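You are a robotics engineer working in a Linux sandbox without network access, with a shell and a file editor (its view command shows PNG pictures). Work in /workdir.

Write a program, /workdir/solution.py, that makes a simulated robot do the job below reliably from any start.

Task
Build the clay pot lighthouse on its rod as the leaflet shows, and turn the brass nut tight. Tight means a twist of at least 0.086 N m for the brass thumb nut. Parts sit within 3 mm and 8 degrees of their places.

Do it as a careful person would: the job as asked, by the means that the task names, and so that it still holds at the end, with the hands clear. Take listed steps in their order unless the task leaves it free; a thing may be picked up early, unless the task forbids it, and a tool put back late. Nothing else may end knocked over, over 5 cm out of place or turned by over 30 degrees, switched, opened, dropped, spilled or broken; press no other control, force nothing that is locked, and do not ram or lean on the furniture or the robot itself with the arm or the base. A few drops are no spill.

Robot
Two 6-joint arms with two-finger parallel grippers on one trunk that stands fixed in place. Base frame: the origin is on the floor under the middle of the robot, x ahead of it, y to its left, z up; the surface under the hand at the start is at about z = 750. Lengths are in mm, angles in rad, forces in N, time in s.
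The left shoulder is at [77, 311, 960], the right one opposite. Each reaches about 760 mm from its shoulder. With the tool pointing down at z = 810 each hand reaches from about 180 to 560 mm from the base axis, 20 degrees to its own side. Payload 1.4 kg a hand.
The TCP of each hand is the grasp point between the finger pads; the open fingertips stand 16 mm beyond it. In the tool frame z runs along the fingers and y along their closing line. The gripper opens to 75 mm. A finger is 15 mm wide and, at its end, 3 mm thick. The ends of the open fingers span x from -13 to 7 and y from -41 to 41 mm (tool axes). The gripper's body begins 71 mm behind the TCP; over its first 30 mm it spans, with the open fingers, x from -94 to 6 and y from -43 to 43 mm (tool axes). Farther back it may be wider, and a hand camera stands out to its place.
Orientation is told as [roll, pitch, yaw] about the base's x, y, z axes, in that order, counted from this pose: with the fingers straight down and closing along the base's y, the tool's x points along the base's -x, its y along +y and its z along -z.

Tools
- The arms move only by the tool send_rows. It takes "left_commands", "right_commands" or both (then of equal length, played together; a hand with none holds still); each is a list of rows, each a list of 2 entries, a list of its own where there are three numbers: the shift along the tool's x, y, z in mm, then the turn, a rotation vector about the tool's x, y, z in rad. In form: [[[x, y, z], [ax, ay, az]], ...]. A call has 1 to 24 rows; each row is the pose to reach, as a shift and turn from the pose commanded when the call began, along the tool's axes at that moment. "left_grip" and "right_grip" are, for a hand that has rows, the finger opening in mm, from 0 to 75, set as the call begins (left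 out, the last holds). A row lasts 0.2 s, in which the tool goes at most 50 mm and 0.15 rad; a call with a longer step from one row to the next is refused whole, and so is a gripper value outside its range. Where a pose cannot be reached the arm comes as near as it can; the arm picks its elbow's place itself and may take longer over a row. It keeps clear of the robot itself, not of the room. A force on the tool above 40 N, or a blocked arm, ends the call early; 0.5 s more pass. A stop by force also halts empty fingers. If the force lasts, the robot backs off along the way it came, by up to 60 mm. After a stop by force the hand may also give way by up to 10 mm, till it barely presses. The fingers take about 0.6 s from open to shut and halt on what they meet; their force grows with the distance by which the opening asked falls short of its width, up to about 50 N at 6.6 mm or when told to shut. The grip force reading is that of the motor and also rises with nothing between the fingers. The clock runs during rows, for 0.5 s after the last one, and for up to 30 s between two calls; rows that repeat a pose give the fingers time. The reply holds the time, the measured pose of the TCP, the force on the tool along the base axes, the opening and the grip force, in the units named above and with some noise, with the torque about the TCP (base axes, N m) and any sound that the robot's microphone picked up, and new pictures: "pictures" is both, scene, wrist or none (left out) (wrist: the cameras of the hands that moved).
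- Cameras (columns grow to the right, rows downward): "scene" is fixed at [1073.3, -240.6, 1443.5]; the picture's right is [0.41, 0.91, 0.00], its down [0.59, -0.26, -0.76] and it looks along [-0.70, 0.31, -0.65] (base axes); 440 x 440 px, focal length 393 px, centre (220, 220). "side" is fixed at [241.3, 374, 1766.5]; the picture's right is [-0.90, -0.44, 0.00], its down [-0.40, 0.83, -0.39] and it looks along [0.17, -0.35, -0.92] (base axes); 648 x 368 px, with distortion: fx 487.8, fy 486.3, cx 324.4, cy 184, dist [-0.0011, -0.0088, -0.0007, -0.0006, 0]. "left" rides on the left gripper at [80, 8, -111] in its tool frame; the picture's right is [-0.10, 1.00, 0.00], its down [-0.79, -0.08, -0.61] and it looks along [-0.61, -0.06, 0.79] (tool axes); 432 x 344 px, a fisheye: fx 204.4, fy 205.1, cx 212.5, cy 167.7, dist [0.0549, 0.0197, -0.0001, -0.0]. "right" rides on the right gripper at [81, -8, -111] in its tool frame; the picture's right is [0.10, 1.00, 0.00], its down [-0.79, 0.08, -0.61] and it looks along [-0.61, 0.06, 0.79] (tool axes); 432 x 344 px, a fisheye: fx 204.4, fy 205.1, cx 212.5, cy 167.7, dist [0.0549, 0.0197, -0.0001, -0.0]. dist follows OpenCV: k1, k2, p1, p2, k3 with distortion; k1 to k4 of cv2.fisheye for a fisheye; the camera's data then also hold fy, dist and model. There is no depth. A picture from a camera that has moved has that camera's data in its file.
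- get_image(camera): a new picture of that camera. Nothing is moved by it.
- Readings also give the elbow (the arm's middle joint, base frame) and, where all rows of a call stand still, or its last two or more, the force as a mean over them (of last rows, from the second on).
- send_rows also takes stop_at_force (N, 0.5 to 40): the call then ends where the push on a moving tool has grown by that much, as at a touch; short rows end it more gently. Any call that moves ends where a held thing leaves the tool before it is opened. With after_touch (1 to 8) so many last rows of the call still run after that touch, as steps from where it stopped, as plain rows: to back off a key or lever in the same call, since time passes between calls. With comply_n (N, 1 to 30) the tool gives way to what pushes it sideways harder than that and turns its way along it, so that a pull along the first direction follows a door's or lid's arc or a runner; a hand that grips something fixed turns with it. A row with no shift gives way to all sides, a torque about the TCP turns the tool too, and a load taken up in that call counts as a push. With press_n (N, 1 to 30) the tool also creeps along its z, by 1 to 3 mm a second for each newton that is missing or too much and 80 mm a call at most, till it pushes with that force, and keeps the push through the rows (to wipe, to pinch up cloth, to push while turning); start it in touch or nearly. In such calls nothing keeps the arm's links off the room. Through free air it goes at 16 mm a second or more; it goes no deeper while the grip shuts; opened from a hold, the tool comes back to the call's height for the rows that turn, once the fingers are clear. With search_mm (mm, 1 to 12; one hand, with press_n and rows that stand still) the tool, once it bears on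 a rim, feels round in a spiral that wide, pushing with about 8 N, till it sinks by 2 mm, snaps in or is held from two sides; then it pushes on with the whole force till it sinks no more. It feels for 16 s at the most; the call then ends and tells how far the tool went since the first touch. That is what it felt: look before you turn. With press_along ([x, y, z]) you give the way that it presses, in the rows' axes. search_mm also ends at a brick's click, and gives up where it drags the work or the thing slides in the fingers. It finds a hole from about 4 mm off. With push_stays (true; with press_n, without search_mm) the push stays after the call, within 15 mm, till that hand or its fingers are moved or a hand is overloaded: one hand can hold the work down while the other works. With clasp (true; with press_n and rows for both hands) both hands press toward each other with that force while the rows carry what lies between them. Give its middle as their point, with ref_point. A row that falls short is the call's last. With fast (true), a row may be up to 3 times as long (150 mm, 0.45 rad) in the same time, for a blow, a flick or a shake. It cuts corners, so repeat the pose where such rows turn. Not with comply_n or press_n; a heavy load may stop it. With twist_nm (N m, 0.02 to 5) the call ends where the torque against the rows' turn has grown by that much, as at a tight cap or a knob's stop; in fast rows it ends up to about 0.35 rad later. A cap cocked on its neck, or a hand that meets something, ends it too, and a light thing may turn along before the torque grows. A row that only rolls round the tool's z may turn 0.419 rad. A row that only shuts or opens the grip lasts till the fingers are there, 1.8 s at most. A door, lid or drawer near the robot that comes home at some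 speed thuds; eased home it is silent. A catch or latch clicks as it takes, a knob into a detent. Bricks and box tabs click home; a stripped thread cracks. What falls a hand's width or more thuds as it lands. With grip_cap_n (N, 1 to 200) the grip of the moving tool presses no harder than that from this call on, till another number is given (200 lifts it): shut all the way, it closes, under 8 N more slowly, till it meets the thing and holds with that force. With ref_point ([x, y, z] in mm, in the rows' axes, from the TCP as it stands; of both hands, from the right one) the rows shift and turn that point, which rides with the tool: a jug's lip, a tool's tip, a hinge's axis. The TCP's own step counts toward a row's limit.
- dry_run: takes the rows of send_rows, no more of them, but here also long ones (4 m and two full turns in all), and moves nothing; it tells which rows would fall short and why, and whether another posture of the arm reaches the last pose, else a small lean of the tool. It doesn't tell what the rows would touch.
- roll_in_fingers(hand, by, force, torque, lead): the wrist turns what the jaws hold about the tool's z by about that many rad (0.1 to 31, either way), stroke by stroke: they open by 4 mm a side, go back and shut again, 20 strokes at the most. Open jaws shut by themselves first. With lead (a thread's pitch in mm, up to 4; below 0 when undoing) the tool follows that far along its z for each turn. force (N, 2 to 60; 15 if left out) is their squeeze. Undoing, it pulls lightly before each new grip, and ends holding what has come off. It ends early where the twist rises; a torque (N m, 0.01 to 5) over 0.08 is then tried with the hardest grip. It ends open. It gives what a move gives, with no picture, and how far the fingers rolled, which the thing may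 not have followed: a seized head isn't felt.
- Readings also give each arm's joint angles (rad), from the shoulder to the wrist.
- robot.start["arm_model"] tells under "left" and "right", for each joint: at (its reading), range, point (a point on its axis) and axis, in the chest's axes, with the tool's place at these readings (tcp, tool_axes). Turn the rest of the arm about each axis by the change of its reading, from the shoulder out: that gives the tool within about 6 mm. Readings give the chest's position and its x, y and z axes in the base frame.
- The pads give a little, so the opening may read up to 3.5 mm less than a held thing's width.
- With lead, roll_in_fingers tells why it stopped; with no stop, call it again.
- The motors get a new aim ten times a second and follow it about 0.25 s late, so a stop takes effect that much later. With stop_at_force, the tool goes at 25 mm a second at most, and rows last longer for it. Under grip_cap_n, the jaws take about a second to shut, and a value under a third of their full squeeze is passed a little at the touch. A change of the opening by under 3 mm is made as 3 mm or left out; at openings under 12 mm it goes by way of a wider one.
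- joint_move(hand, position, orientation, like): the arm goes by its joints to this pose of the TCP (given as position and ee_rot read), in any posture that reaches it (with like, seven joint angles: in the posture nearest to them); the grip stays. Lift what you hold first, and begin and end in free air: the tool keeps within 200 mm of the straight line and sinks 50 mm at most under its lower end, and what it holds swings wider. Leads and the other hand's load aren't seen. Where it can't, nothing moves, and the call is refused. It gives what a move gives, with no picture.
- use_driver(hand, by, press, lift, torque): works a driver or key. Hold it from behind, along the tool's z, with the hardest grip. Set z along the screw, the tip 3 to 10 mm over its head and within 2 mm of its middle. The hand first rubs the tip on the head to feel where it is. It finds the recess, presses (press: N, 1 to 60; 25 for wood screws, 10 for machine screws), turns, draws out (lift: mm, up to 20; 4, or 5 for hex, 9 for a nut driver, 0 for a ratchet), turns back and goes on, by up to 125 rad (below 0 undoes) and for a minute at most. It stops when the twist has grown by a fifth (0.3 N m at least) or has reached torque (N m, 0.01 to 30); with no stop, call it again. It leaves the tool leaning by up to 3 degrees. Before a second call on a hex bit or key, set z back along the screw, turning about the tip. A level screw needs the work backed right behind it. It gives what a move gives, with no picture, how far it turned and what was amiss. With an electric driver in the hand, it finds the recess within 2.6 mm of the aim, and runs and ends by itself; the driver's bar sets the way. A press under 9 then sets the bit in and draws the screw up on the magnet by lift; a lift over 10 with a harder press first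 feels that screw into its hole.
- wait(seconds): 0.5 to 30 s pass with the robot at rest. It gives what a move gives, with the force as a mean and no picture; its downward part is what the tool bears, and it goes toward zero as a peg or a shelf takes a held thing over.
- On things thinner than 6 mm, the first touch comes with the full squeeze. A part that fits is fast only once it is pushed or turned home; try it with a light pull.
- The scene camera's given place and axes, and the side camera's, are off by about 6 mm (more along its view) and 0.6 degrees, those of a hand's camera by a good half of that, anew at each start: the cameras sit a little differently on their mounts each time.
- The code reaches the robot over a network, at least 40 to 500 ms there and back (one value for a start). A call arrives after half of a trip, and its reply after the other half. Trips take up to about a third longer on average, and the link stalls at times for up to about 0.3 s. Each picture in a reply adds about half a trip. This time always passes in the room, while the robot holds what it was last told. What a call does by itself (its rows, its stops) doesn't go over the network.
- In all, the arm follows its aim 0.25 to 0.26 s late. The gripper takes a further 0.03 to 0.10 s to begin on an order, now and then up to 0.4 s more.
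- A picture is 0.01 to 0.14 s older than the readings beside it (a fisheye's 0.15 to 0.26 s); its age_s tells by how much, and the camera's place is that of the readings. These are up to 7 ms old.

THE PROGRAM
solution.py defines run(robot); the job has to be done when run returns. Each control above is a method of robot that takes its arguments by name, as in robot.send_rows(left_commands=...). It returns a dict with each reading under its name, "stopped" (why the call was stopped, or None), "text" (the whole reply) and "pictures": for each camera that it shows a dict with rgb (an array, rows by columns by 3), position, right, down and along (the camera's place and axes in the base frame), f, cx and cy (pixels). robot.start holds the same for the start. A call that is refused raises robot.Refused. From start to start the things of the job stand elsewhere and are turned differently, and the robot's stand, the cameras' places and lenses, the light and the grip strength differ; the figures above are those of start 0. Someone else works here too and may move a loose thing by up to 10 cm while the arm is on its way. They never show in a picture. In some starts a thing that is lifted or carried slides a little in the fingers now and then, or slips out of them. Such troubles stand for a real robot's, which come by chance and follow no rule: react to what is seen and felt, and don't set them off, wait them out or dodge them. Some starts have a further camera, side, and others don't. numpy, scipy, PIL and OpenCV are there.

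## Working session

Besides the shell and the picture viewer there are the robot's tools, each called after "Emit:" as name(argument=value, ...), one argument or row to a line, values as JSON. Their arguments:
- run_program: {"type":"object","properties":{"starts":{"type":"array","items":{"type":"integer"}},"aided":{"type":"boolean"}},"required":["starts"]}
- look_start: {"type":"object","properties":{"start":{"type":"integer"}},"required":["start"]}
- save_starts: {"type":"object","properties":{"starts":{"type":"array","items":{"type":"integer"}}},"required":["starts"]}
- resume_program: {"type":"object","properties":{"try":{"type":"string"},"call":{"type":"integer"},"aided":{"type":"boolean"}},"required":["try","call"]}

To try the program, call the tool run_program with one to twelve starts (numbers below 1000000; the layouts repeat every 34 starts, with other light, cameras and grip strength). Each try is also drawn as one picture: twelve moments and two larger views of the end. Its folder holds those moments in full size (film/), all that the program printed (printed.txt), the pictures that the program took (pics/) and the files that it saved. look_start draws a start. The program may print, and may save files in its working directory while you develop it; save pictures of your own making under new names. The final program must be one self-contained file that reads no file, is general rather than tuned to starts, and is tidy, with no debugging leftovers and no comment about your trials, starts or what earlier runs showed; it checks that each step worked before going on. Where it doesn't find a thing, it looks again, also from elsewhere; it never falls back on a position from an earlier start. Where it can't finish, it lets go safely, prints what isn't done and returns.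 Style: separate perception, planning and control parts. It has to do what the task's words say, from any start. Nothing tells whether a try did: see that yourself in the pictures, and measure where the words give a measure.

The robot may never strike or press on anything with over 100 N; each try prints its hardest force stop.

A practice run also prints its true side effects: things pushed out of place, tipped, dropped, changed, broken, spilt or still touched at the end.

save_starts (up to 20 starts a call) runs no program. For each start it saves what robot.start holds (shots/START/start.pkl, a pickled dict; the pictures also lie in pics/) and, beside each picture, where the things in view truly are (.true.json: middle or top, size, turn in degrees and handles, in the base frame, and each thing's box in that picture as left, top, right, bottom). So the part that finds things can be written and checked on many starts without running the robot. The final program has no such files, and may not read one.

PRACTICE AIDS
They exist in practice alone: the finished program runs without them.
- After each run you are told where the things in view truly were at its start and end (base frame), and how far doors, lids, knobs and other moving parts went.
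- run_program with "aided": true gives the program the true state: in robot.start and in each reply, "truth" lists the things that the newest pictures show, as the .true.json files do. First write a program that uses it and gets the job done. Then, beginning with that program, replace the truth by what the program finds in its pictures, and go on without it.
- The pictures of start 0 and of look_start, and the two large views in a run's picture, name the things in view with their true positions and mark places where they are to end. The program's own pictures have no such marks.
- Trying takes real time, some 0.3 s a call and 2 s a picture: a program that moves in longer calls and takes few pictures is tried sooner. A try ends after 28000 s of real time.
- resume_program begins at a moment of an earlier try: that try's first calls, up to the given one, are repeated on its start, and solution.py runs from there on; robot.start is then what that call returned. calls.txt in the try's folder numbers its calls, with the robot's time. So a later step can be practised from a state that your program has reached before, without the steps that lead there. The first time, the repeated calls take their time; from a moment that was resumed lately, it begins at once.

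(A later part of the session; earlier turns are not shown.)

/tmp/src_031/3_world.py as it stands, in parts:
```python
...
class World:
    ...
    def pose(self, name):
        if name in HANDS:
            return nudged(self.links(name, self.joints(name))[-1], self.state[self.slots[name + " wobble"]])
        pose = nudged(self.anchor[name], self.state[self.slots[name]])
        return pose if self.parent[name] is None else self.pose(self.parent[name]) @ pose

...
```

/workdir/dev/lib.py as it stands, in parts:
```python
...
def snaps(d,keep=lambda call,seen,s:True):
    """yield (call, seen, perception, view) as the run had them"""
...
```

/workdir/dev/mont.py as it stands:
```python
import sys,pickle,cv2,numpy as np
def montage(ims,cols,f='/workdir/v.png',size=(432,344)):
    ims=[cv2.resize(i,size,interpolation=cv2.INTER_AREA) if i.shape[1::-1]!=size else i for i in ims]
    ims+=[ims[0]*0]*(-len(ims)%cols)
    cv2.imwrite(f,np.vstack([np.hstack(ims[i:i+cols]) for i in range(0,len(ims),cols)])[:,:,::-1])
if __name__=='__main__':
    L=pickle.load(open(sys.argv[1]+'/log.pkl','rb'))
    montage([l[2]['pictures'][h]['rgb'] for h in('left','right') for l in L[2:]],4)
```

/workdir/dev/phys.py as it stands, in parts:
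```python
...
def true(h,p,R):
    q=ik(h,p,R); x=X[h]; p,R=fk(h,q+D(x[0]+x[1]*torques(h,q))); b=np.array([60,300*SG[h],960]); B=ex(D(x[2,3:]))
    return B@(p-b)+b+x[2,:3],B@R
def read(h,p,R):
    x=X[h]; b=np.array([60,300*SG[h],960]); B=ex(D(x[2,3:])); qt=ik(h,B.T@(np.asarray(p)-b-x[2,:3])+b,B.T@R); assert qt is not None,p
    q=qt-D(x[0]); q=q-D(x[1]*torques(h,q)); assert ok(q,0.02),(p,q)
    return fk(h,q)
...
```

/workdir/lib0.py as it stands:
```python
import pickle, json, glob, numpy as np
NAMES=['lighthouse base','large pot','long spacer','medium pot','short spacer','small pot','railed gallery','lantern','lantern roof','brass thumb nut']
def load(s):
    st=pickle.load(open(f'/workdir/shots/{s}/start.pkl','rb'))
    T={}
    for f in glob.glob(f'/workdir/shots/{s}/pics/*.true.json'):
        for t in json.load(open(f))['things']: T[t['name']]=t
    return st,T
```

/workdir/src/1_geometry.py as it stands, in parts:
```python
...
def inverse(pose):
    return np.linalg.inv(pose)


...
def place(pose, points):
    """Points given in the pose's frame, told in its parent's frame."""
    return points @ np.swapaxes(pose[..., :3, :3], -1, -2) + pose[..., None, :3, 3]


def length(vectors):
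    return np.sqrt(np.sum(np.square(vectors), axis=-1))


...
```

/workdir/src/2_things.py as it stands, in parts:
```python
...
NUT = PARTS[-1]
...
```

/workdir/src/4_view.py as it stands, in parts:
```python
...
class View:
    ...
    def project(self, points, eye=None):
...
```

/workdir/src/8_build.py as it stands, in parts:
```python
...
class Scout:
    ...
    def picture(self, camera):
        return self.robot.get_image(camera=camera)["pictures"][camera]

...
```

```bash
cd /workdir; grep -n "" runs/037_start119/trace.txt | tail -75 | cut -c1-230; grep -h "nut felt\|nut seen\|nut down" runs/037*/trace.txt | cut -c1-100
```

```text
131:343/552 width 22.4 error [-0.9  0.4 -0.6]
132:351/567 over rod [-3.3 -0.4 -0.6] hold [-1.25  0.02 -1.1   0.01 -0.01 -0.  ] [['brass', 'lante', 'lante', 'raile'], ['base', 'lante', 'raile']]
133:358/575 align [ 0.6 -0.2 -1.5] sd [0.4  1.62 1.06] [[True, False], [False, True]] tilt [-1.7 -0.3]
134:362/582 nut felt [-0.8 -1.  -8. ]
135:364/582 nut seen [ 0.8 -1.8 -8.9]
136:374/594 align [ 2.2 -1.  -3. ] sd [0.41 1.63 1.12] [[True, False], [False, True]] tilt [-2.8 -1.3]
137:378/598 align [ 1.7 -1.2 -3.2] sd [0.41 1.62 1.12] [[True, False], [False, True]] tilt [-3.3 -1.7]
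138:380/598 align [ 1.9 -1.8 -3.6] sd [0.39 1.61 1.1 ] [[True, False], [False, True]] tilt [-3.7 -1.6]
139:382/598 align [ 2.1 -2.5 -4.3] sd [0.37 1.59 1.1 ] [[True, False], [False, True]] tilt [-3.9 -2. ]
140:383/605 nut felt [  1.5  -3.6 -11.2]
141:385/605 nut seen [ 3.5  1.1 -8.7]
142:394/615 align [ 0.9 -0.8 -2.5] sd [0.37 1.29 0.87] [[True, False], [False, True]] tilt [-0.6 -0. ]
143:395/618 nut felt [-0.  -2.1 -9.3]
144:397/618 nut seen [  1.1  -2.  -10. ]
145:398/621 TROUBLE the nut does not come onto the rod's tip
146:403/631 set down brass thumb nut [[  0.5  -0.9   0. ]
147: [367.8 -29.6 770.5]] [0.06 0.25 0.46 0.   0.02 0.01]
148:407/638 grasp brass thumb nut right lean 88 cost 10.7 open 50 relay False at [372. -38. 779.] z [-0.  0. -1.]
149:410/640 confirm brass thumb nut merit 0.96 near 1.05 axis [0. 0. 1.] was [ 0.49 -0.86  0.11] off [ 0.6 -0.2 -4. ]
150:410/640 grasp brass thumb nut left lean 36 cost 1.6 open 50 relay False at [376. -50. 778.] z [ 0.4 -0.5 -0.8]
151:414/649 confirm brass thumb nut merit 0.97 near 1.01 axis [ 0.06 -1.    0.  ] was [0. 0. 1.] off [-1.5 -1.7  1.8]
152:414/649 grasp brass thumb nut left lean 88 cost 13.1 open 50 relay False at [375. -52. 777.] z [-0.  0. -1.]
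153:417/654 confirm brass thumb nut merit 0.96 near 1.15 axis [-0.04 -0.42 -0.91] was [ 0.05 -1.   -0.01] off [-0.5  2.5 -1.3]
154:417/654 grasp brass thumb nut right lean 120 cost 29.9 open 50 relay True at [376. -56. 779.] z [-0.2  0.6 -0.8]
155:421/667 confirm brass thumb nut merit 1.04 near 1.16 axis [-0. -0.  1.] was [-0.03 -0.42 -0.91] off [-0.2  2.4 -0.8]
156:421/667 grasp brass thumb nut left lean 36 cost 1.6 open 50 relay False at [374. -47. 778.] z [ 0.4 -0.5 -0.8]
157:425/678 confirm brass thumb nut merit 1.00 near 1.00 axis [ 0. -0.  1.] was [-0. -0.  1.] off [ 4.6 -7.6  0.2]
158:427/682 at grasp [-0.1 -1.1 -4.1] True
159:432/691 width 0.0 error [-1.   1.9  0.4]
160:433/694 TROUBLE the fingers did not close on the brass thumb nut as they should
161:433/694 grasp brass thumb nut left lean 36 cost 2.1 open 50 relay False at [379. -55. 778.] z [ 0.6 -0.1 -0.8]
162:436/697 confirm brass thumb nut merit 0.94 near 1.02 axis [ 0. -0.  1.] was [ 0. -0.  1.] off [ 3.7  6.3 -0.1]
163:436/697 grasp brass thumb nut left lean 36 cost 2.1 open 50 relay False at [375. -44. 778.] z [ 0.6  0.  -0.8]
164:439/701 confirm brass thumb nut merit 0.96 near 1.16 axis [ 0. -0. -1.] was [ 0. -0.  1.] off [-7.7  1.1 -0.8]
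165:439/701 grasp brass thumb nut right lean 144 cost 30.8 open 50 relay True at [370. -46. 778.] z [-0.4  0.4 -0.8]
166:443/719 confirm brass thumb nut merit 1.16 near 1.28 axis [ 0.01  0.02 -1.  ] was [ 0.  0. -1.] off [ 0.2  0.2 -0.8]
167:445/723 at grasp [ 0.7  2.3 -3.4] True
168:448/729 width 22.4 error [ 0.3 -0.8  0.7]
169:452/737 set down brass thumb nut [[  0.9   0.5   0. ]
170: [398.6 -97.6 770.5]] [ 0.09 -0.1  -0.83 -0.   -0.   -0.  ]
171:456/744 grasp brass thumb nut right lean 88 cost 9.4 open 50 relay False at [406. -93. 779.] z [-0. -0. -1.]
172:459/748 confirm brass thumb nut merit 1.00 near 1.11 axis [ 0.88  0.47 -0.07] was [ 0.9   0.44 -0.02] off [ 0.4  0.3 -1.1]
173:461/752 at grasp [ 2.1  0.9 -4.4] True
174:468/763 width 22.1 error [0.3 1.1 1.4]
175:474/773 over rod [-0.7 -0.7  3.5] hold [-1.02  0.03 -2.08  0.01 -0.01 -0.  ] [['brass', 'lante', 'lante', 'raile'], ['base', 'lante', 'raile']]
176:479/778 align [ 1.1 -1.2 -1.9] sd [0.38 1.59 1.03] [[True, False], [False, True]] tilt [-0.6  0.8]
177:485/784 align [ 1.2 -1.2 -2.2] sd [0.36 1.58 1.07] [[True, False], [False, True]] tilt [-2.2 -0.1]
178:487/784 align [ 1.2 -2.1 -2.7] sd [0.35 1.59 1.09] [[True, False], [False, True]] tilt [-2.4 -0.3]
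179:489/784 align [ 1.2 -2.9 -3.3] sd [0.34 1.58 1.09] [[True, False], [False, True]] tilt [-2.1 -0.4]
180:490/791 nut felt [  0.4  -3.9 -10.2]
181:492/791 nut seen [ 1.7 -2.7 -9.8]
182:500/800 align [ 2.1  4.4 -0.7] sd [0.34 0.63 0.52] [[True, False], [True, True]] tilt [-2.  -2.6]
183:502/800 align [ 2.   4.5 -0.6] sd [0.33 0.69 0.57] [[True, False], [True, True]] tilt [-1.8 -3.8]
184:504/800 align [ 2.1  5.  -0.3] sd [0.34 0.85 0.65] [[True, False], [True, True]] tilt [-1.9 -4.1]
185:506/800 align [ 1.9  5.  -0.2] sd [0.33 0.9  0.68] [[True, False], [True, True]] tilt [-2.1 -3.5]
186:507/808 nut felt [ 1.8  3.  -8.1]
187:509/808 nut seen [ 2.   3.4 -7.9]
188:514/814 align [ 0.5 -0.3 -2.7] sd [0.38 1.51 1.01] [[True, False], [False, True]] tilt [0.6 0.3]
189:521/825 nut felt [-2.8  0.5 -8.6]
190:523/825 nut seen [-0.7 -0.3 -9.7]
191:524/828 TROUBLE the nut does not come onto the rod's tip
192:529/838 set down brass thumb nut [[  0.5  -0.9   0. ]
193: [367.4 -28.5 770.5]] [ 0.08 -0.03  0.17 -0.01  0.01  0.01]
194:535/847 grasp brass thumb nut right lean 88 cost 10.7 open 50 relay False at [372. -36. 779.] z [-0.  0. -1.]
195:538/849 confirm brass thumb nut merit 0.84 near 0.90 axis [ 0.35 -0.94  0.01] was [ 0.49 -0.87  0.04] off [  7.6 -11.1  -1. ]
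196:538/849 grasp brass thumb nut right lean 88 cost 11.2 open 50 relay False at [383. -58. 777.] z [-0.  0. -1.]
197:541/852 confirm brass thumb nut merit 0.89 near 0.94 axis [ 0. -0.  1.] was [ 0.36 -0.93  0.01] off [-0.7  2.  -2.7]
198:541/852 grasp brass thumb nut left lean 36 cost 1.6 open 50 relay False at [382. -55. 778.] z [ 0.4 -0.5 -0.8]
199:545/862 confirm brass thumb nut merit 0.90 near 0.90 axis [-0. -0.  1.] was [ 0. -0.  1.] off [ 4.4 -6.5  0. ]
200:547/866 at grasp [-0.4 -0.9 -5.2] False
201:551/874 width 0.0 error [-0.2  0.8 -0.2]
202:552/876 TROUBLE the fingers did not close on the brass thumb nut as they should
203:552/876 grasp brass thumb nut left lean 36 cost 2.1 open 50 relay False at [387. -61. 778.] z [ 0.6 -0.1 -0.8]
204:555/880 confirm brass thumb nut merit 0.97 near 1.16 axis [ 0.  0. -1.] was [ 0. -0.  1.] off [-5.5  7.8 -0.3]
205:557/887 real 1932 cpu 64
362/582 nut felt [-0.8 -1.  -8. ]
364/582 nut seen [ 0.8 -1.8 -8.9]
383/605 nut felt [  1.5  -3.6 -11.2]
385/605 nut seen [ 3.5  1.1 -8.7]
395/618 nut felt [-0.  -2.1 -9.3]
397/618 nut seen [  1.1  -2.  -10. ]
490/791 nut felt [  0.4  -3.9 -10.2]
492/791 nut seen [ 1.7 -2.7 -9.8]
507/808 nut felt [ 1.8  3.  -8.1]
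509/808 nut seen [ 2.   3.4 -7.9]
521/825 nut felt [-2.8  0.5 -8.6]
523/825 nut seen [-0.7 -0.3 -9.7]
354/402 nut felt [ 0.8  1.6 -2.1]
356/402 nut seen [ 1.2  1.  -2.6]
356/402 nut down [ 1.2  1.  -2.6] first turn 38.0
360/446 nut felt [ 1.7  0.  -3.6]
362/446 nut seen [-0.   0.4 -3.4]
362/446 nut down [-0.   0.4 -3.4] first turn 38.0
383/520 nut felt [-1. -0. -3.]
385/520 nut seen [ 0.4  0.2 -3.3]
385/520 nut down [ 0.4  0.2 -3.3] first turn 75.0
364/426 nut felt [-1.5 -1.1 -2.7]
366/426 nut seen [-0.7 -0.5 -3.7]
366/426 nut down [-0.7 -0.5 -3.7] first turn 50.0
379/558 nut felt [-1.3 -1.1 -4.7]
381/558 nut seen [-1.6 -1.8 -3.5]
381/558 nut down [-1.6 -1.8 -3.5] first turn 25.0
368/406 nut felt [-0.6  0.5 -3.4]
370/406 nut seen [-0.4  0.2 -3. ]
370/406 nut down [-0.4  0.2 -3. ] first turn 69.0
395/628 nut felt [-0.6  0.2 -2.8]
397/628 nut seen [-0.   0.2 -2.4]
397/628 nut down [-0.   0.2 -2.4] first turn 69.0
```

View /workdir/runs/037_start119/film.png

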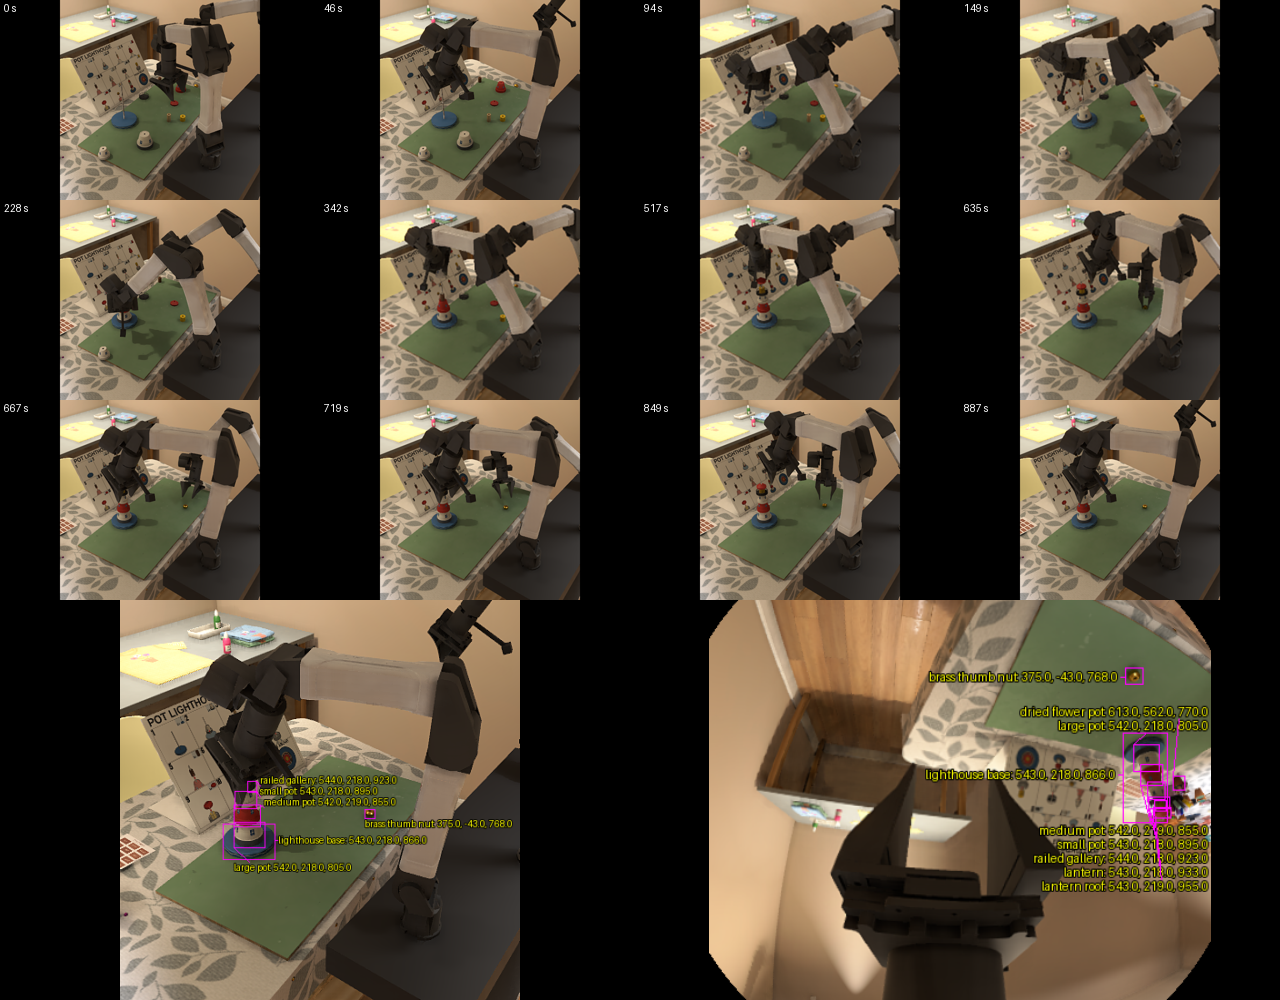

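```bash
cd /workdir && cat dev/zoom.py; sed -n 122,131p runs/037_start119/trace.txt | cut -c1-200; python3 dev/zoom.py runs/037_start119 28 "brass thumb nut" 337 338 340 350 357 358 363 364 410 414 417 421 425 427 436 439 443 459 473 478 491 492
```

```text
"""zoom.py rundir R name call...: crops of radius R mm round a body (or 'tip')"""
exec(open('/workdir/dev/lib.py').read())
d,R,name=sys.argv[1],float(sys.argv[2]),sys.argv[3]; calls=list(map(int,sys.argv[4:])); ims=[]; px=360
for call,seen,per,v in snaps(d,lambda c,s,_:c in calls):
    w=per.world; c=place(w.pose(BASE),ROD_TOP*UP)[0] if name=='tip' else place(w.pose(name),SHAPES[name].middle)[0]
    u=v.project(c[None])[0]; k=px/2/(R*v.picture['f']/length(c-v.pose[:3,3]))
    im=cv2.warpAffine(v.picture['rgb'],np.float32([[k,0,px/2-k*u[0]],[0,k,px/2-k*u[1]]]),(px,px),flags=cv2.INTER_CUBIC)
    for n,sh in w.shape.items():
        if n in COLOURS:
            p=w.pose(n); o=v.outline(sh,p,per.blockers(n))[0]
            if len(o):
                for q in ((v.project(place(p,o))-u)*k+px/2).astype(int): cv2.circle(im,tuple(map(int,q)),1,(255,0,255) if n!=BASE else (0,255,255),-1)
    cv2.putText(im,str(call),(5,20),0,.7,(255,255,0),2); ims.append(im)
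n=min(len(ims),4); ims+=[ims[0]*0]*(-len(ims)%n); cv2.imwrite('/workdir/v.png',np.vstack([np.hstack(ims[i:i+n]) for i in range(0,len(ims),n)])[...,::-1])
319/516 rod -0.5
319/516 align [ 0.5 -0.8  0.6] sd [0.37 0.42 0.35] [[True, False], [True, True]] tilt [-0.1  0.7]
326/526 past 11.0 [0.3, -0.1, 0.5]
328/526 seen past [-0.1 -0.3 11.4]
329/529 lowered [-2.  -0.2 -2.8] short 1.5 [0.8, -0.3, -0.1]
335/535 seat [-0.3 -0.6  0.8] [-0.7  0.3] [[True, True], [True, True]] base [546.1 214.6]
335/535 grasp brass thumb nut right lean 88 cost 10.3 open 50 relay False at [ 441. -272.  767.] z [ 0.1 -0.7 -0.7]
338/542 confirm brass thumb nut merit 0.90 near 0.93 axis [ 0.05 -0.63  0.77] was [ 0.09 -0.68  0.73] off [ 0.1 -0.5  0.2]
340/546 at grasp [ 3.3  1.1 -3.9] True
343/552 width 22.4 error [-0.9  0.4 -0.6]
```

View /workdir/v.png

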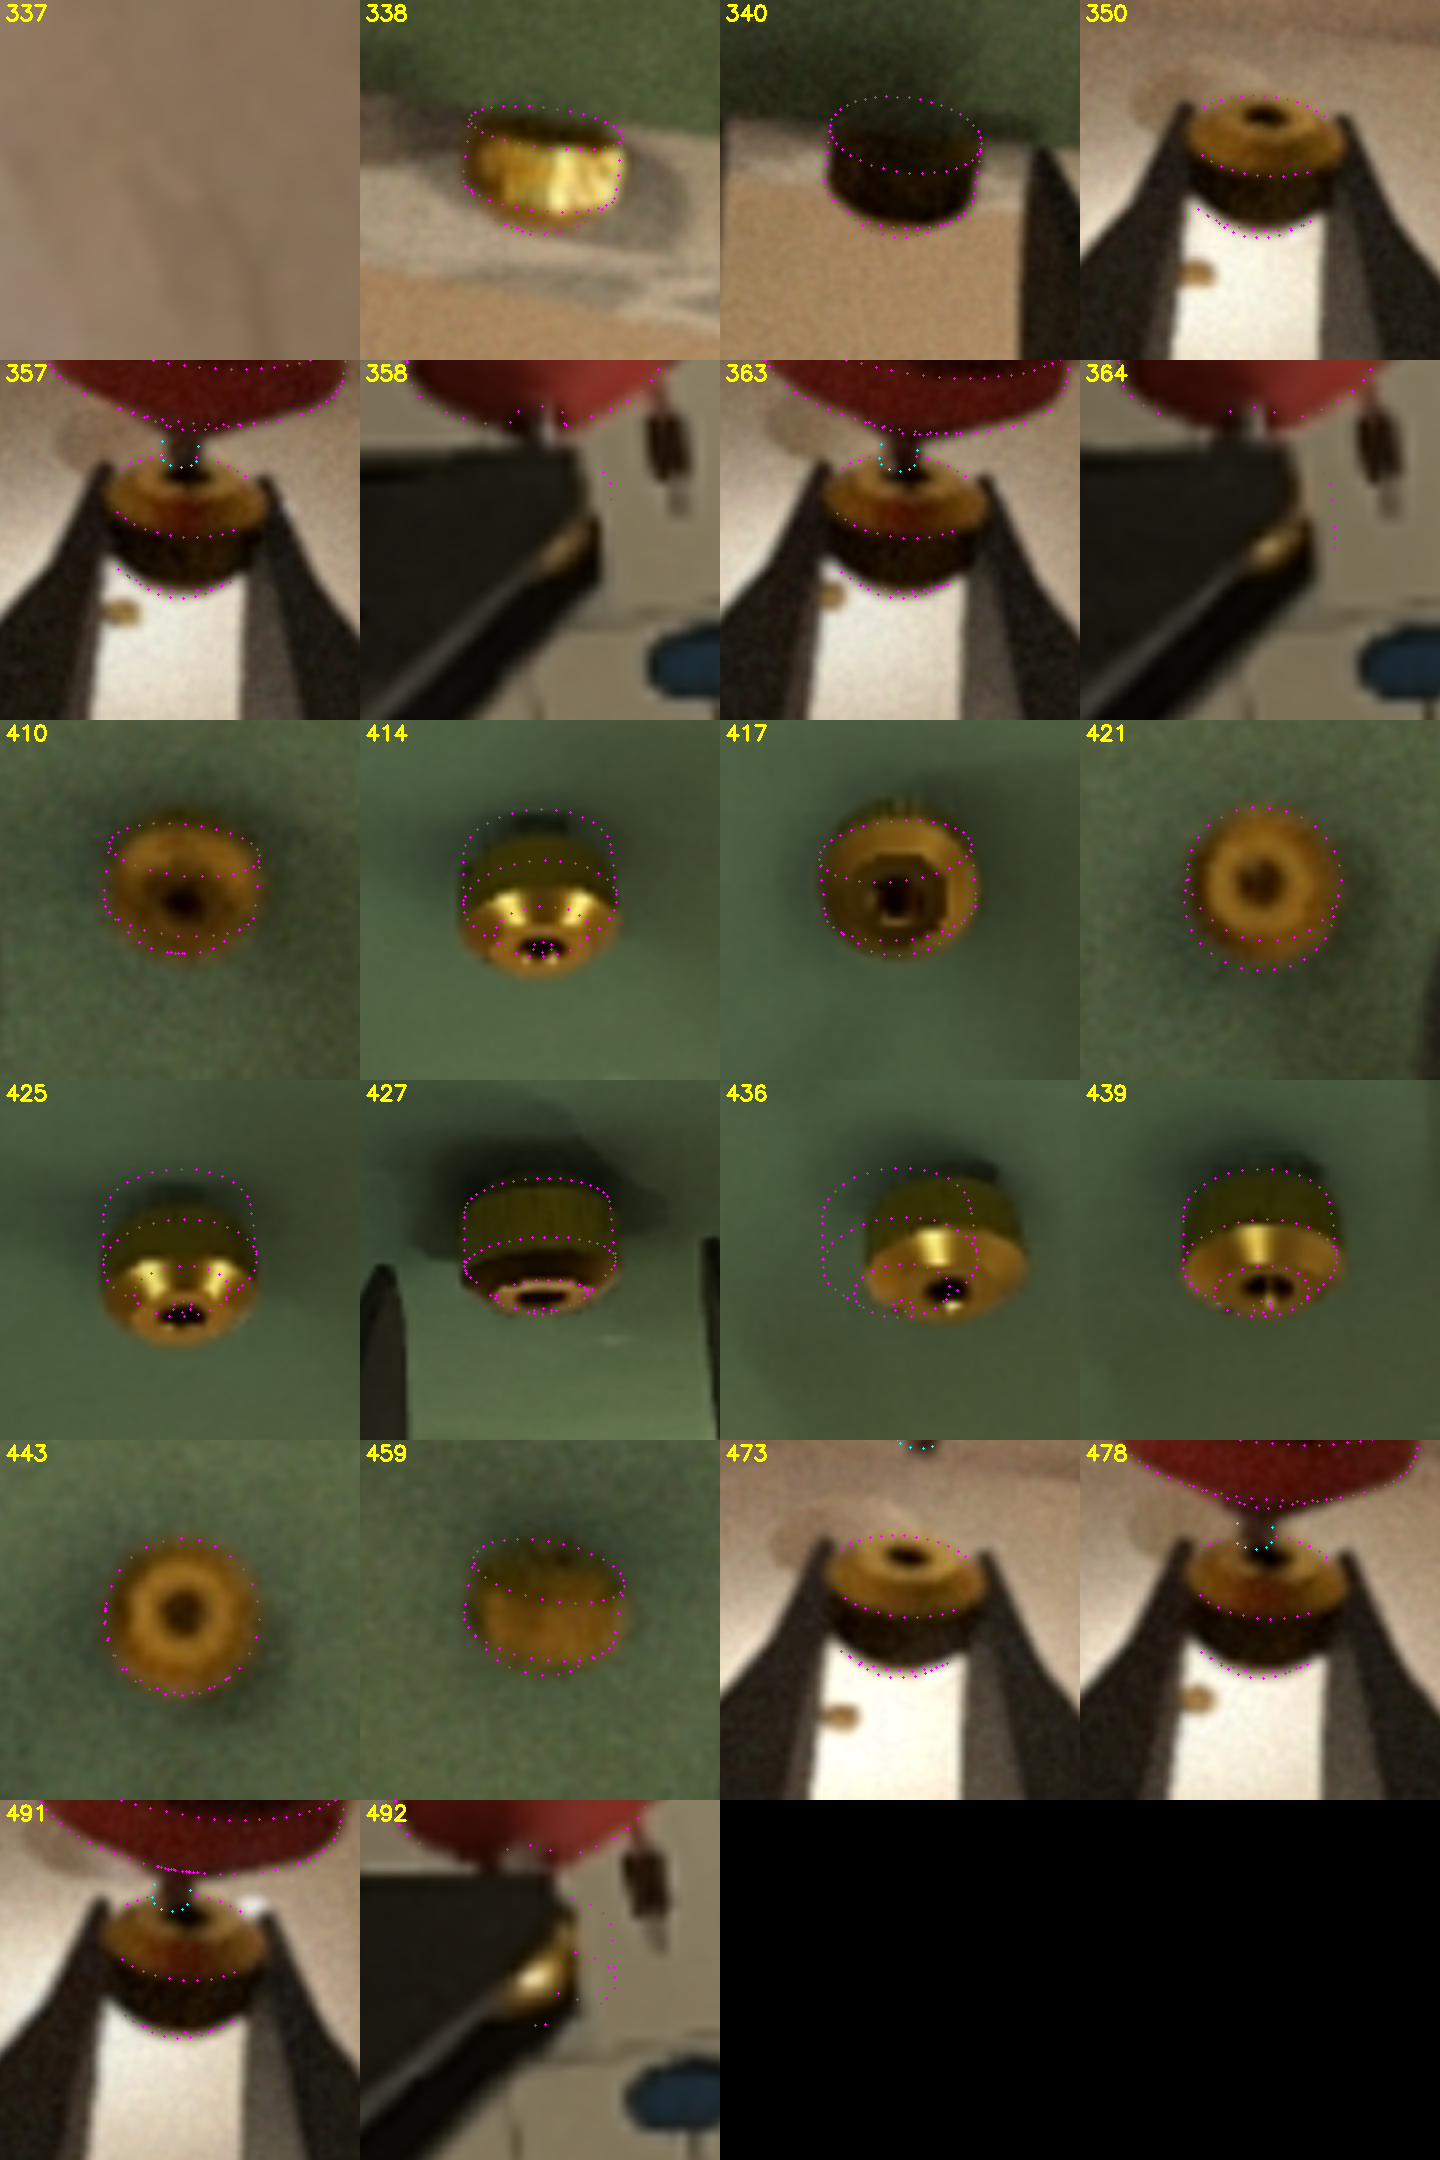

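```bash
cd /workdir && grep -h "brass\|nut \|regrip" runs/037_start125/trace.txt | head -12 | cut -c1-160;  grep -h "brass\|nut \|regrip" runs/037_start143/trace.txt | head -12 | cut -c1-160; python3 - <<'EOF'
import json,glob
for s in (0,1,17,22,32):
    for f in sorted(glob.glob(f'/workdir/shots/{s}/pics/*scene*.true.json'))[:1]:
        d=json.load(open(f)); L=d if isinstance(d,list) else d.get('things',d)
        for t in L:
            if 'nut' in t['name']: print(s,t)
EOF
```

```text
28/32 offers [('large pot', [np.float64(1.13)]), ('long spac', [np.float64(1.1)]), ('medium po', [np.float64(1.2)]), ('short spa', [np.float64(0.71), np.float64
42/65 over rod [ 3.   1.5 10.6] hold [ 0.72 -0.03  0.03 -0.    0.   -0.  ] [['large', 'small'], ['base', 'brass', 'lante', 'large', 'mediu', 'raile', 'short']]
78/105 over rod [-0.4  0.5 -0.3] hold [ 0.19 -0.04  0.22 -0.    0.02 -0.  ] [['base', 'long ', 'small'], ['base', 'brass', 'lante', 'long ', 'mediu', 'raile', '
134/167 over rod [2.7 4.5 5.5] hold [ 2.38  0.02  0.89 -0.01 -0.01  0.  ] [['base', 'mediu', 'small'], ['base', 'brass', 'lante', 'mediu', 'raile', 'short']]
166/199 over rod [-0.5 -0.4 -1. ] hold [-0.49 -0.07  0.19  0.01 -0.02 -0.  ] [['base', 'short', 'small'], ['base', 'brass', 'lante', 'raile', 'short']]
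201/242 over rod [-0.9 -2.6  0. ] hold [ 0.04  0.01 -1.17 -0.01  0.   -0.  ] [['base', 'brass', 'lante', 'raile', 'small'], ['base', 'brass', 'lante', 'small']]
237/285 over rod [ 2.7 -0.7  3.5] hold [-1.8   0.01  0.62 -0.01 -0.01  0.  ] [['base', 'brass', 'lante', 'raile'], ['base', 'brass', 'raile']]
275/327 over rod [ 1.1 -0.8  2.4] hold [-0.21 -0.08  1.03  0.01  0.04  0.  ] [['lante', 'raile'], ['base', 'brass', 'lante', 'lante', 'raile']]
315/369 over rod [-1.1  1.7  0.2] hold [ 0.27 -0.01  0.24  0.    0.01  0.  ] [['lante', 'lante', 'raile'], ['base', 'brass', 'lante', 'lante', 'raile']]
329/379 grasp brass thumb nut right lean 36 cost 0.0 open 50 relay False at [ 575. -170.  780.] z [ 0.6  0.2 -0.8]
332/382 confirm brass thumb nut merit 0.84 near 0.81 axis [ 0. -0.  1.] was [ 0.01 -0.    1.  ] off [-0.2 -0.4 -1.8]
344/396 over rod [ 0.6 -0.1  3.8] hold [ 0.   -0.17 -0.35 -0.   -0.02  0.  ] [['brass', 'lante', 'raile'], ['base', 'brass', 'lante', 'raile']]
29/46 offers [('large pot', [np.float64(1.15)]), ('long spac', [np.float64(1.08)]), ('medium po', [np.float64(1.11)]), ('short spa', [np.float64(0.58), np.float
43/82 over rod [ 2.  -2.4  6.2] hold [ 0.81  0.06 -0.56 -0.01 -0.01  0.  ] [['brass', 'lante', 'large', 'raile', 'short', 'small'], ['base', 'brass', 'lante', '
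84/144 over rod [-1.8  1.5  1. ] hold [ 0.27 -0.   -1.16  0.    0.03  0.  ] [['base', 'lante', 'long '], ['base', 'brass', 'lante', 'long ', 'mediu', 'raile', '
126/210 over rod [ 2.8 -1.7  3.9] hold [ 0.87 -0.27  0.23 -0.01 -0.01  0.  ] [['base', 'brass', 'lante', 'mediu', 'raile', 'short', 'small'], ['base', 'brass', 
170/279 over rod [ 2.7 -1.3 -0.6] hold [-0.66  0.12 -1.37 -0.   -0.06  0.  ] [['base', 'brass', 'lante', 'raile', 'short', 'small'], ['base', 'brass', 'lante', 
212/343 over rod [ 2.2 -2.3  1.2] hold [ 0.12  0.06 -0.35 -0.01 -0.03  0.  ] [['base', 'brass', 'lante', 'raile', 'small'], ['base', 'brass', 'lante', 'small']]
266/431 over rod [ 1.6 -3.4 -0.8] hold [ 0.38  0.14 -0.89 -0.01 -0.02  0.  ] [['base', 'brass', 'lante', 'raile'], ['base', 'brass', 'lante', 'raile']]
304/484 over rod [ 2.8 -1.5  2.5] hold [-0.3  -0.4  -1.01 -0.01 -0.03  0.  ] [['brass', 'lante', 'lante', 'raile'], ['base', 'brass', 'lante', 'raile']]
354/564 over rod [ 1.  -1.1  1.1] hold [ 0.55  0.08 -0.18  0.    0.    0.  ] [['brass', 'lante', 'lante', 'raile'], ['base', 'brass', 'lante', 'lante', 'raile']
366/578 grasp brass thumb nut left lean 44 cost 0.8 open 50 relay False at [ 536. -156.  779.] z [ 0.5 -0.5 -0.7]
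370/589 confirm brass thumb nut merit 1.01 near 1.04 axis [ 0. -0.  1.] was [ 0.01 -0.01  1.  ] off [ 2.2 -2.6 -1.9]
383/612 over rod [ 4.1 -2.2  3.3] hold [-0.91 -0.11 -1.26 -0.01 -0.05  0.  ] [['brass', 'lante', 'raile'], ['base', 'brass', 'lante', 'raile']]
0 {'name': 'brass thumb nut', 'centre': [434.0, 223.0, 768.0], 'size': [23.0, 23.0, 18.0], 'yaw': 143.0, 'tilt': 0, 'foot_top_z': [759.0, 777.0], 'box': [280, 224, 290, 232]}
1 {'name': 'brass thumb nut', 'centre': [264.0, -84.0, 768.0], 'size': [23.0, 23.0, 18.0], 'yaw': 71.0, 'tilt': 0, 'foot_top_z': [759.0, 777.0], 'box': [142, 230, 154, 241]}
17 {'name': 'brass thumb nut', 'centre': [441.0, -269.0, 762.0], 'size': [23.0, 23.0, 18.0], 'yaw': 7.0, 'tilt': 43, 'foot_top_z': [746.0, 778.0], 'box': [300, 291, 310, 302]}
22 {'name': 'brass thumb nut', 'centre': [644.0, 85.0, 762.0], 'size': [23.0, 23.0, 18.0], 'yaw': -56.0, 'tilt': 43, 'foot_top_z': [745.0, 780.0], 'box': [236, 338, 250, 352]}
32 {'name': 'brass thumb nut', 'centre': [760.0, 79.0, 760.0], 'size': [23.0, 23.0, 18.0], 'yaw': 42.0, 'tilt': 143, 'foot_top_z': [743.0, 777.0], 'box': [170, 365, 184, 378]}
```

```bash
cd /workdir && sed -i 's/n=min(len(ims),4)/n=min(len(ims),5)/; s/px=360/px=300/' dev/zoom.py && python3 dev/zoom.py runs/037_start125 22 "brass thumb nut" 332 334 343 344 347 348 349 350 355 356 360 361 362 363 367 368 369 370 371 372 && cp v.png v1.png;  python3 dev/zoom.py runs/037_start143 22 "brass thumb nut" $(seq 368 412) && cp v.png v2.png
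```

```text
(no output)
```

View /workdir/v2.png

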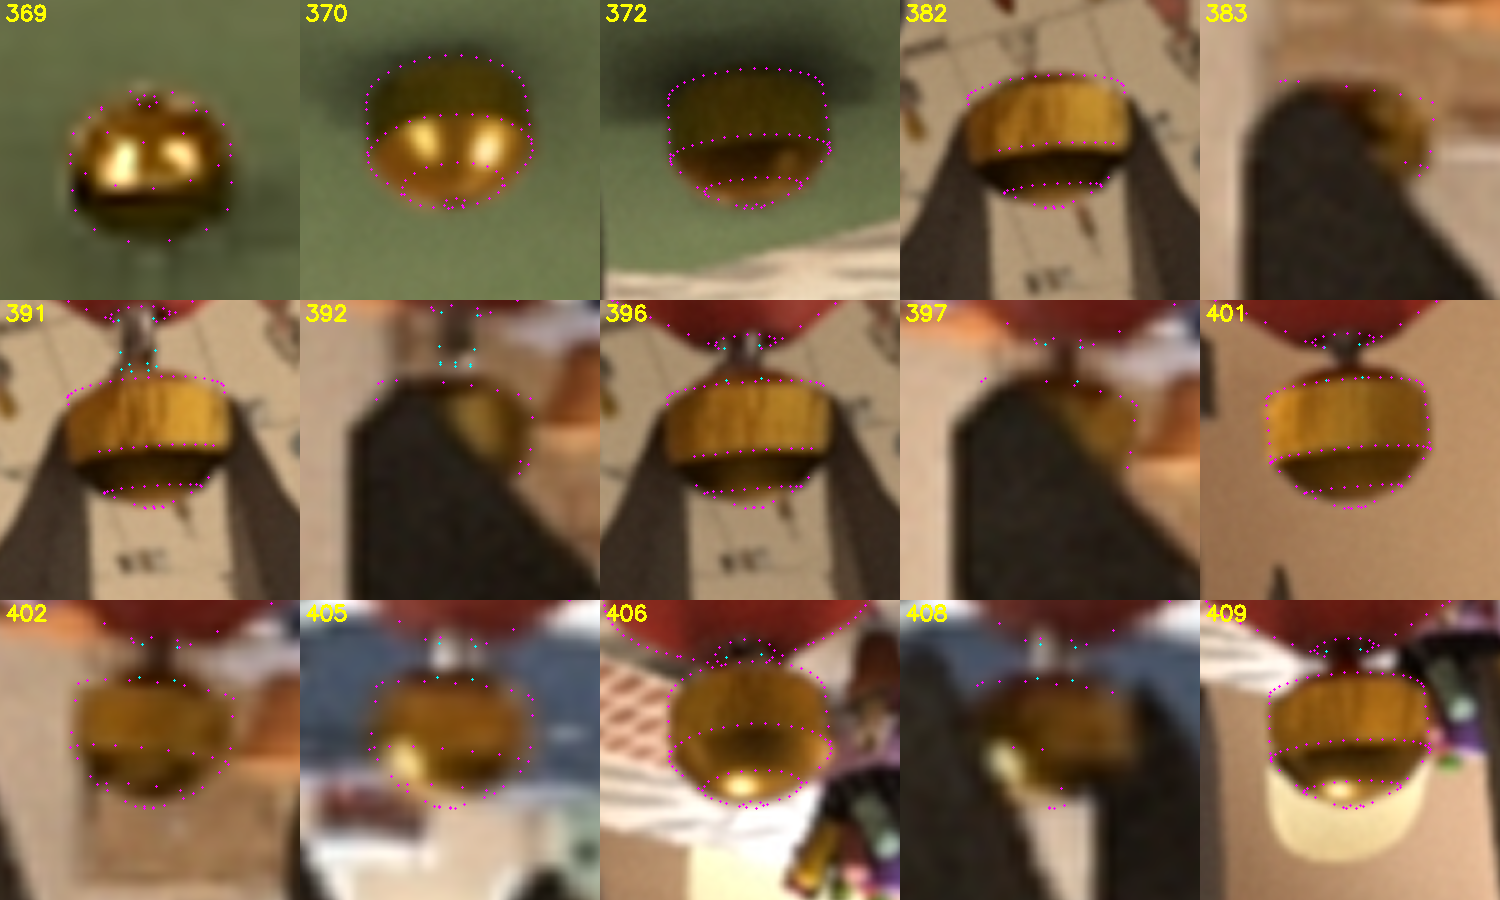

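```bash
cd /workdir && ls dev; cat dev/lib0.py | head -30; ls runs | wc -l; du -sh runs; df -h /workdir | tail -1
```

```text
__pycache__
ba.py
ba10.pkl
cal1.py
calls.py
col.pkl
col.py
dry.py
ed.py
em.py
fake.py
ffit.py
hard.py
kfit.py
kin.py
lib.py
mask_left.npy
mask_right.npy
mk.sh
mont.py
mounts.pkl
phys.py
pics.py
replay.py
show.py
t3.py
t4.py
t5.py
t_board.py
t_body.py
t_cal.py
t_cast.py
t_col.py
t_conf.py
t_det.py
t_det2.py
t_gal.py
t_plan.py
t_plat.py
t_rod.py
t_rod2.py
t_shape.py
t_survey.py
t_why.py
t_width.py
tail.py
tr.sh
trk.py
v1.py
vers
vis.py
zoom.py
79
4.3G	runs
/dev/vda        252G  5.9G   76G   8% /cat: dev/lib0.py: No such file or directory
```

```bash
cd /workdir && cat > /tmp/z.py <<'EOF'
exec(open('/workdir/dev/lib.py').read())
ims=[];px=500;R=17
for d,calls in (('runs/037_start143',(401,409,382)),('runs/037_start119',(350,427,417)),('runs/037_start125',(360,361))):
  for call,seen,per,v in snaps(d,lambda c,s,_:c in calls):
    w=per.world; c=place(w.pose(NUT.name),NUT.shape.middle)[0]
    u=v.project(c[None])[0]; k=px/2/(R*v.picture['f']/length(c-v.pose[:3,3]))
    im=cv2.warpAffine(v.picture['rgb'],np.float32([[-k,0,px/2+k*u[0]],[0,-k,px/2+k*u[1]]]),(px,px),flags=cv2.INTER_LANCZOS4)
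    im=(255*(im/255.)**0.6).astype(np.uint8)
    e=place(inverse(w.pose(NUT.name)),v.pose[:3,3])[0]-NUT.shape.middle
    cv2.putText(im,'%d el %.0f d %.0f'%(call,np.degrees(np.arcsin(e[2]/length(e))),length(e)),(5,20),0,.7,(255,255,0),2); ims.append(im)
ims=ims[:6]
cv2.imwrite('v.png',np.vstack([np.hstack(ims[:3]),np.hstack(ims[3:6])])[...,::-1])
EOF
python3 /tmp/z.py
```

```text
(no output)
```

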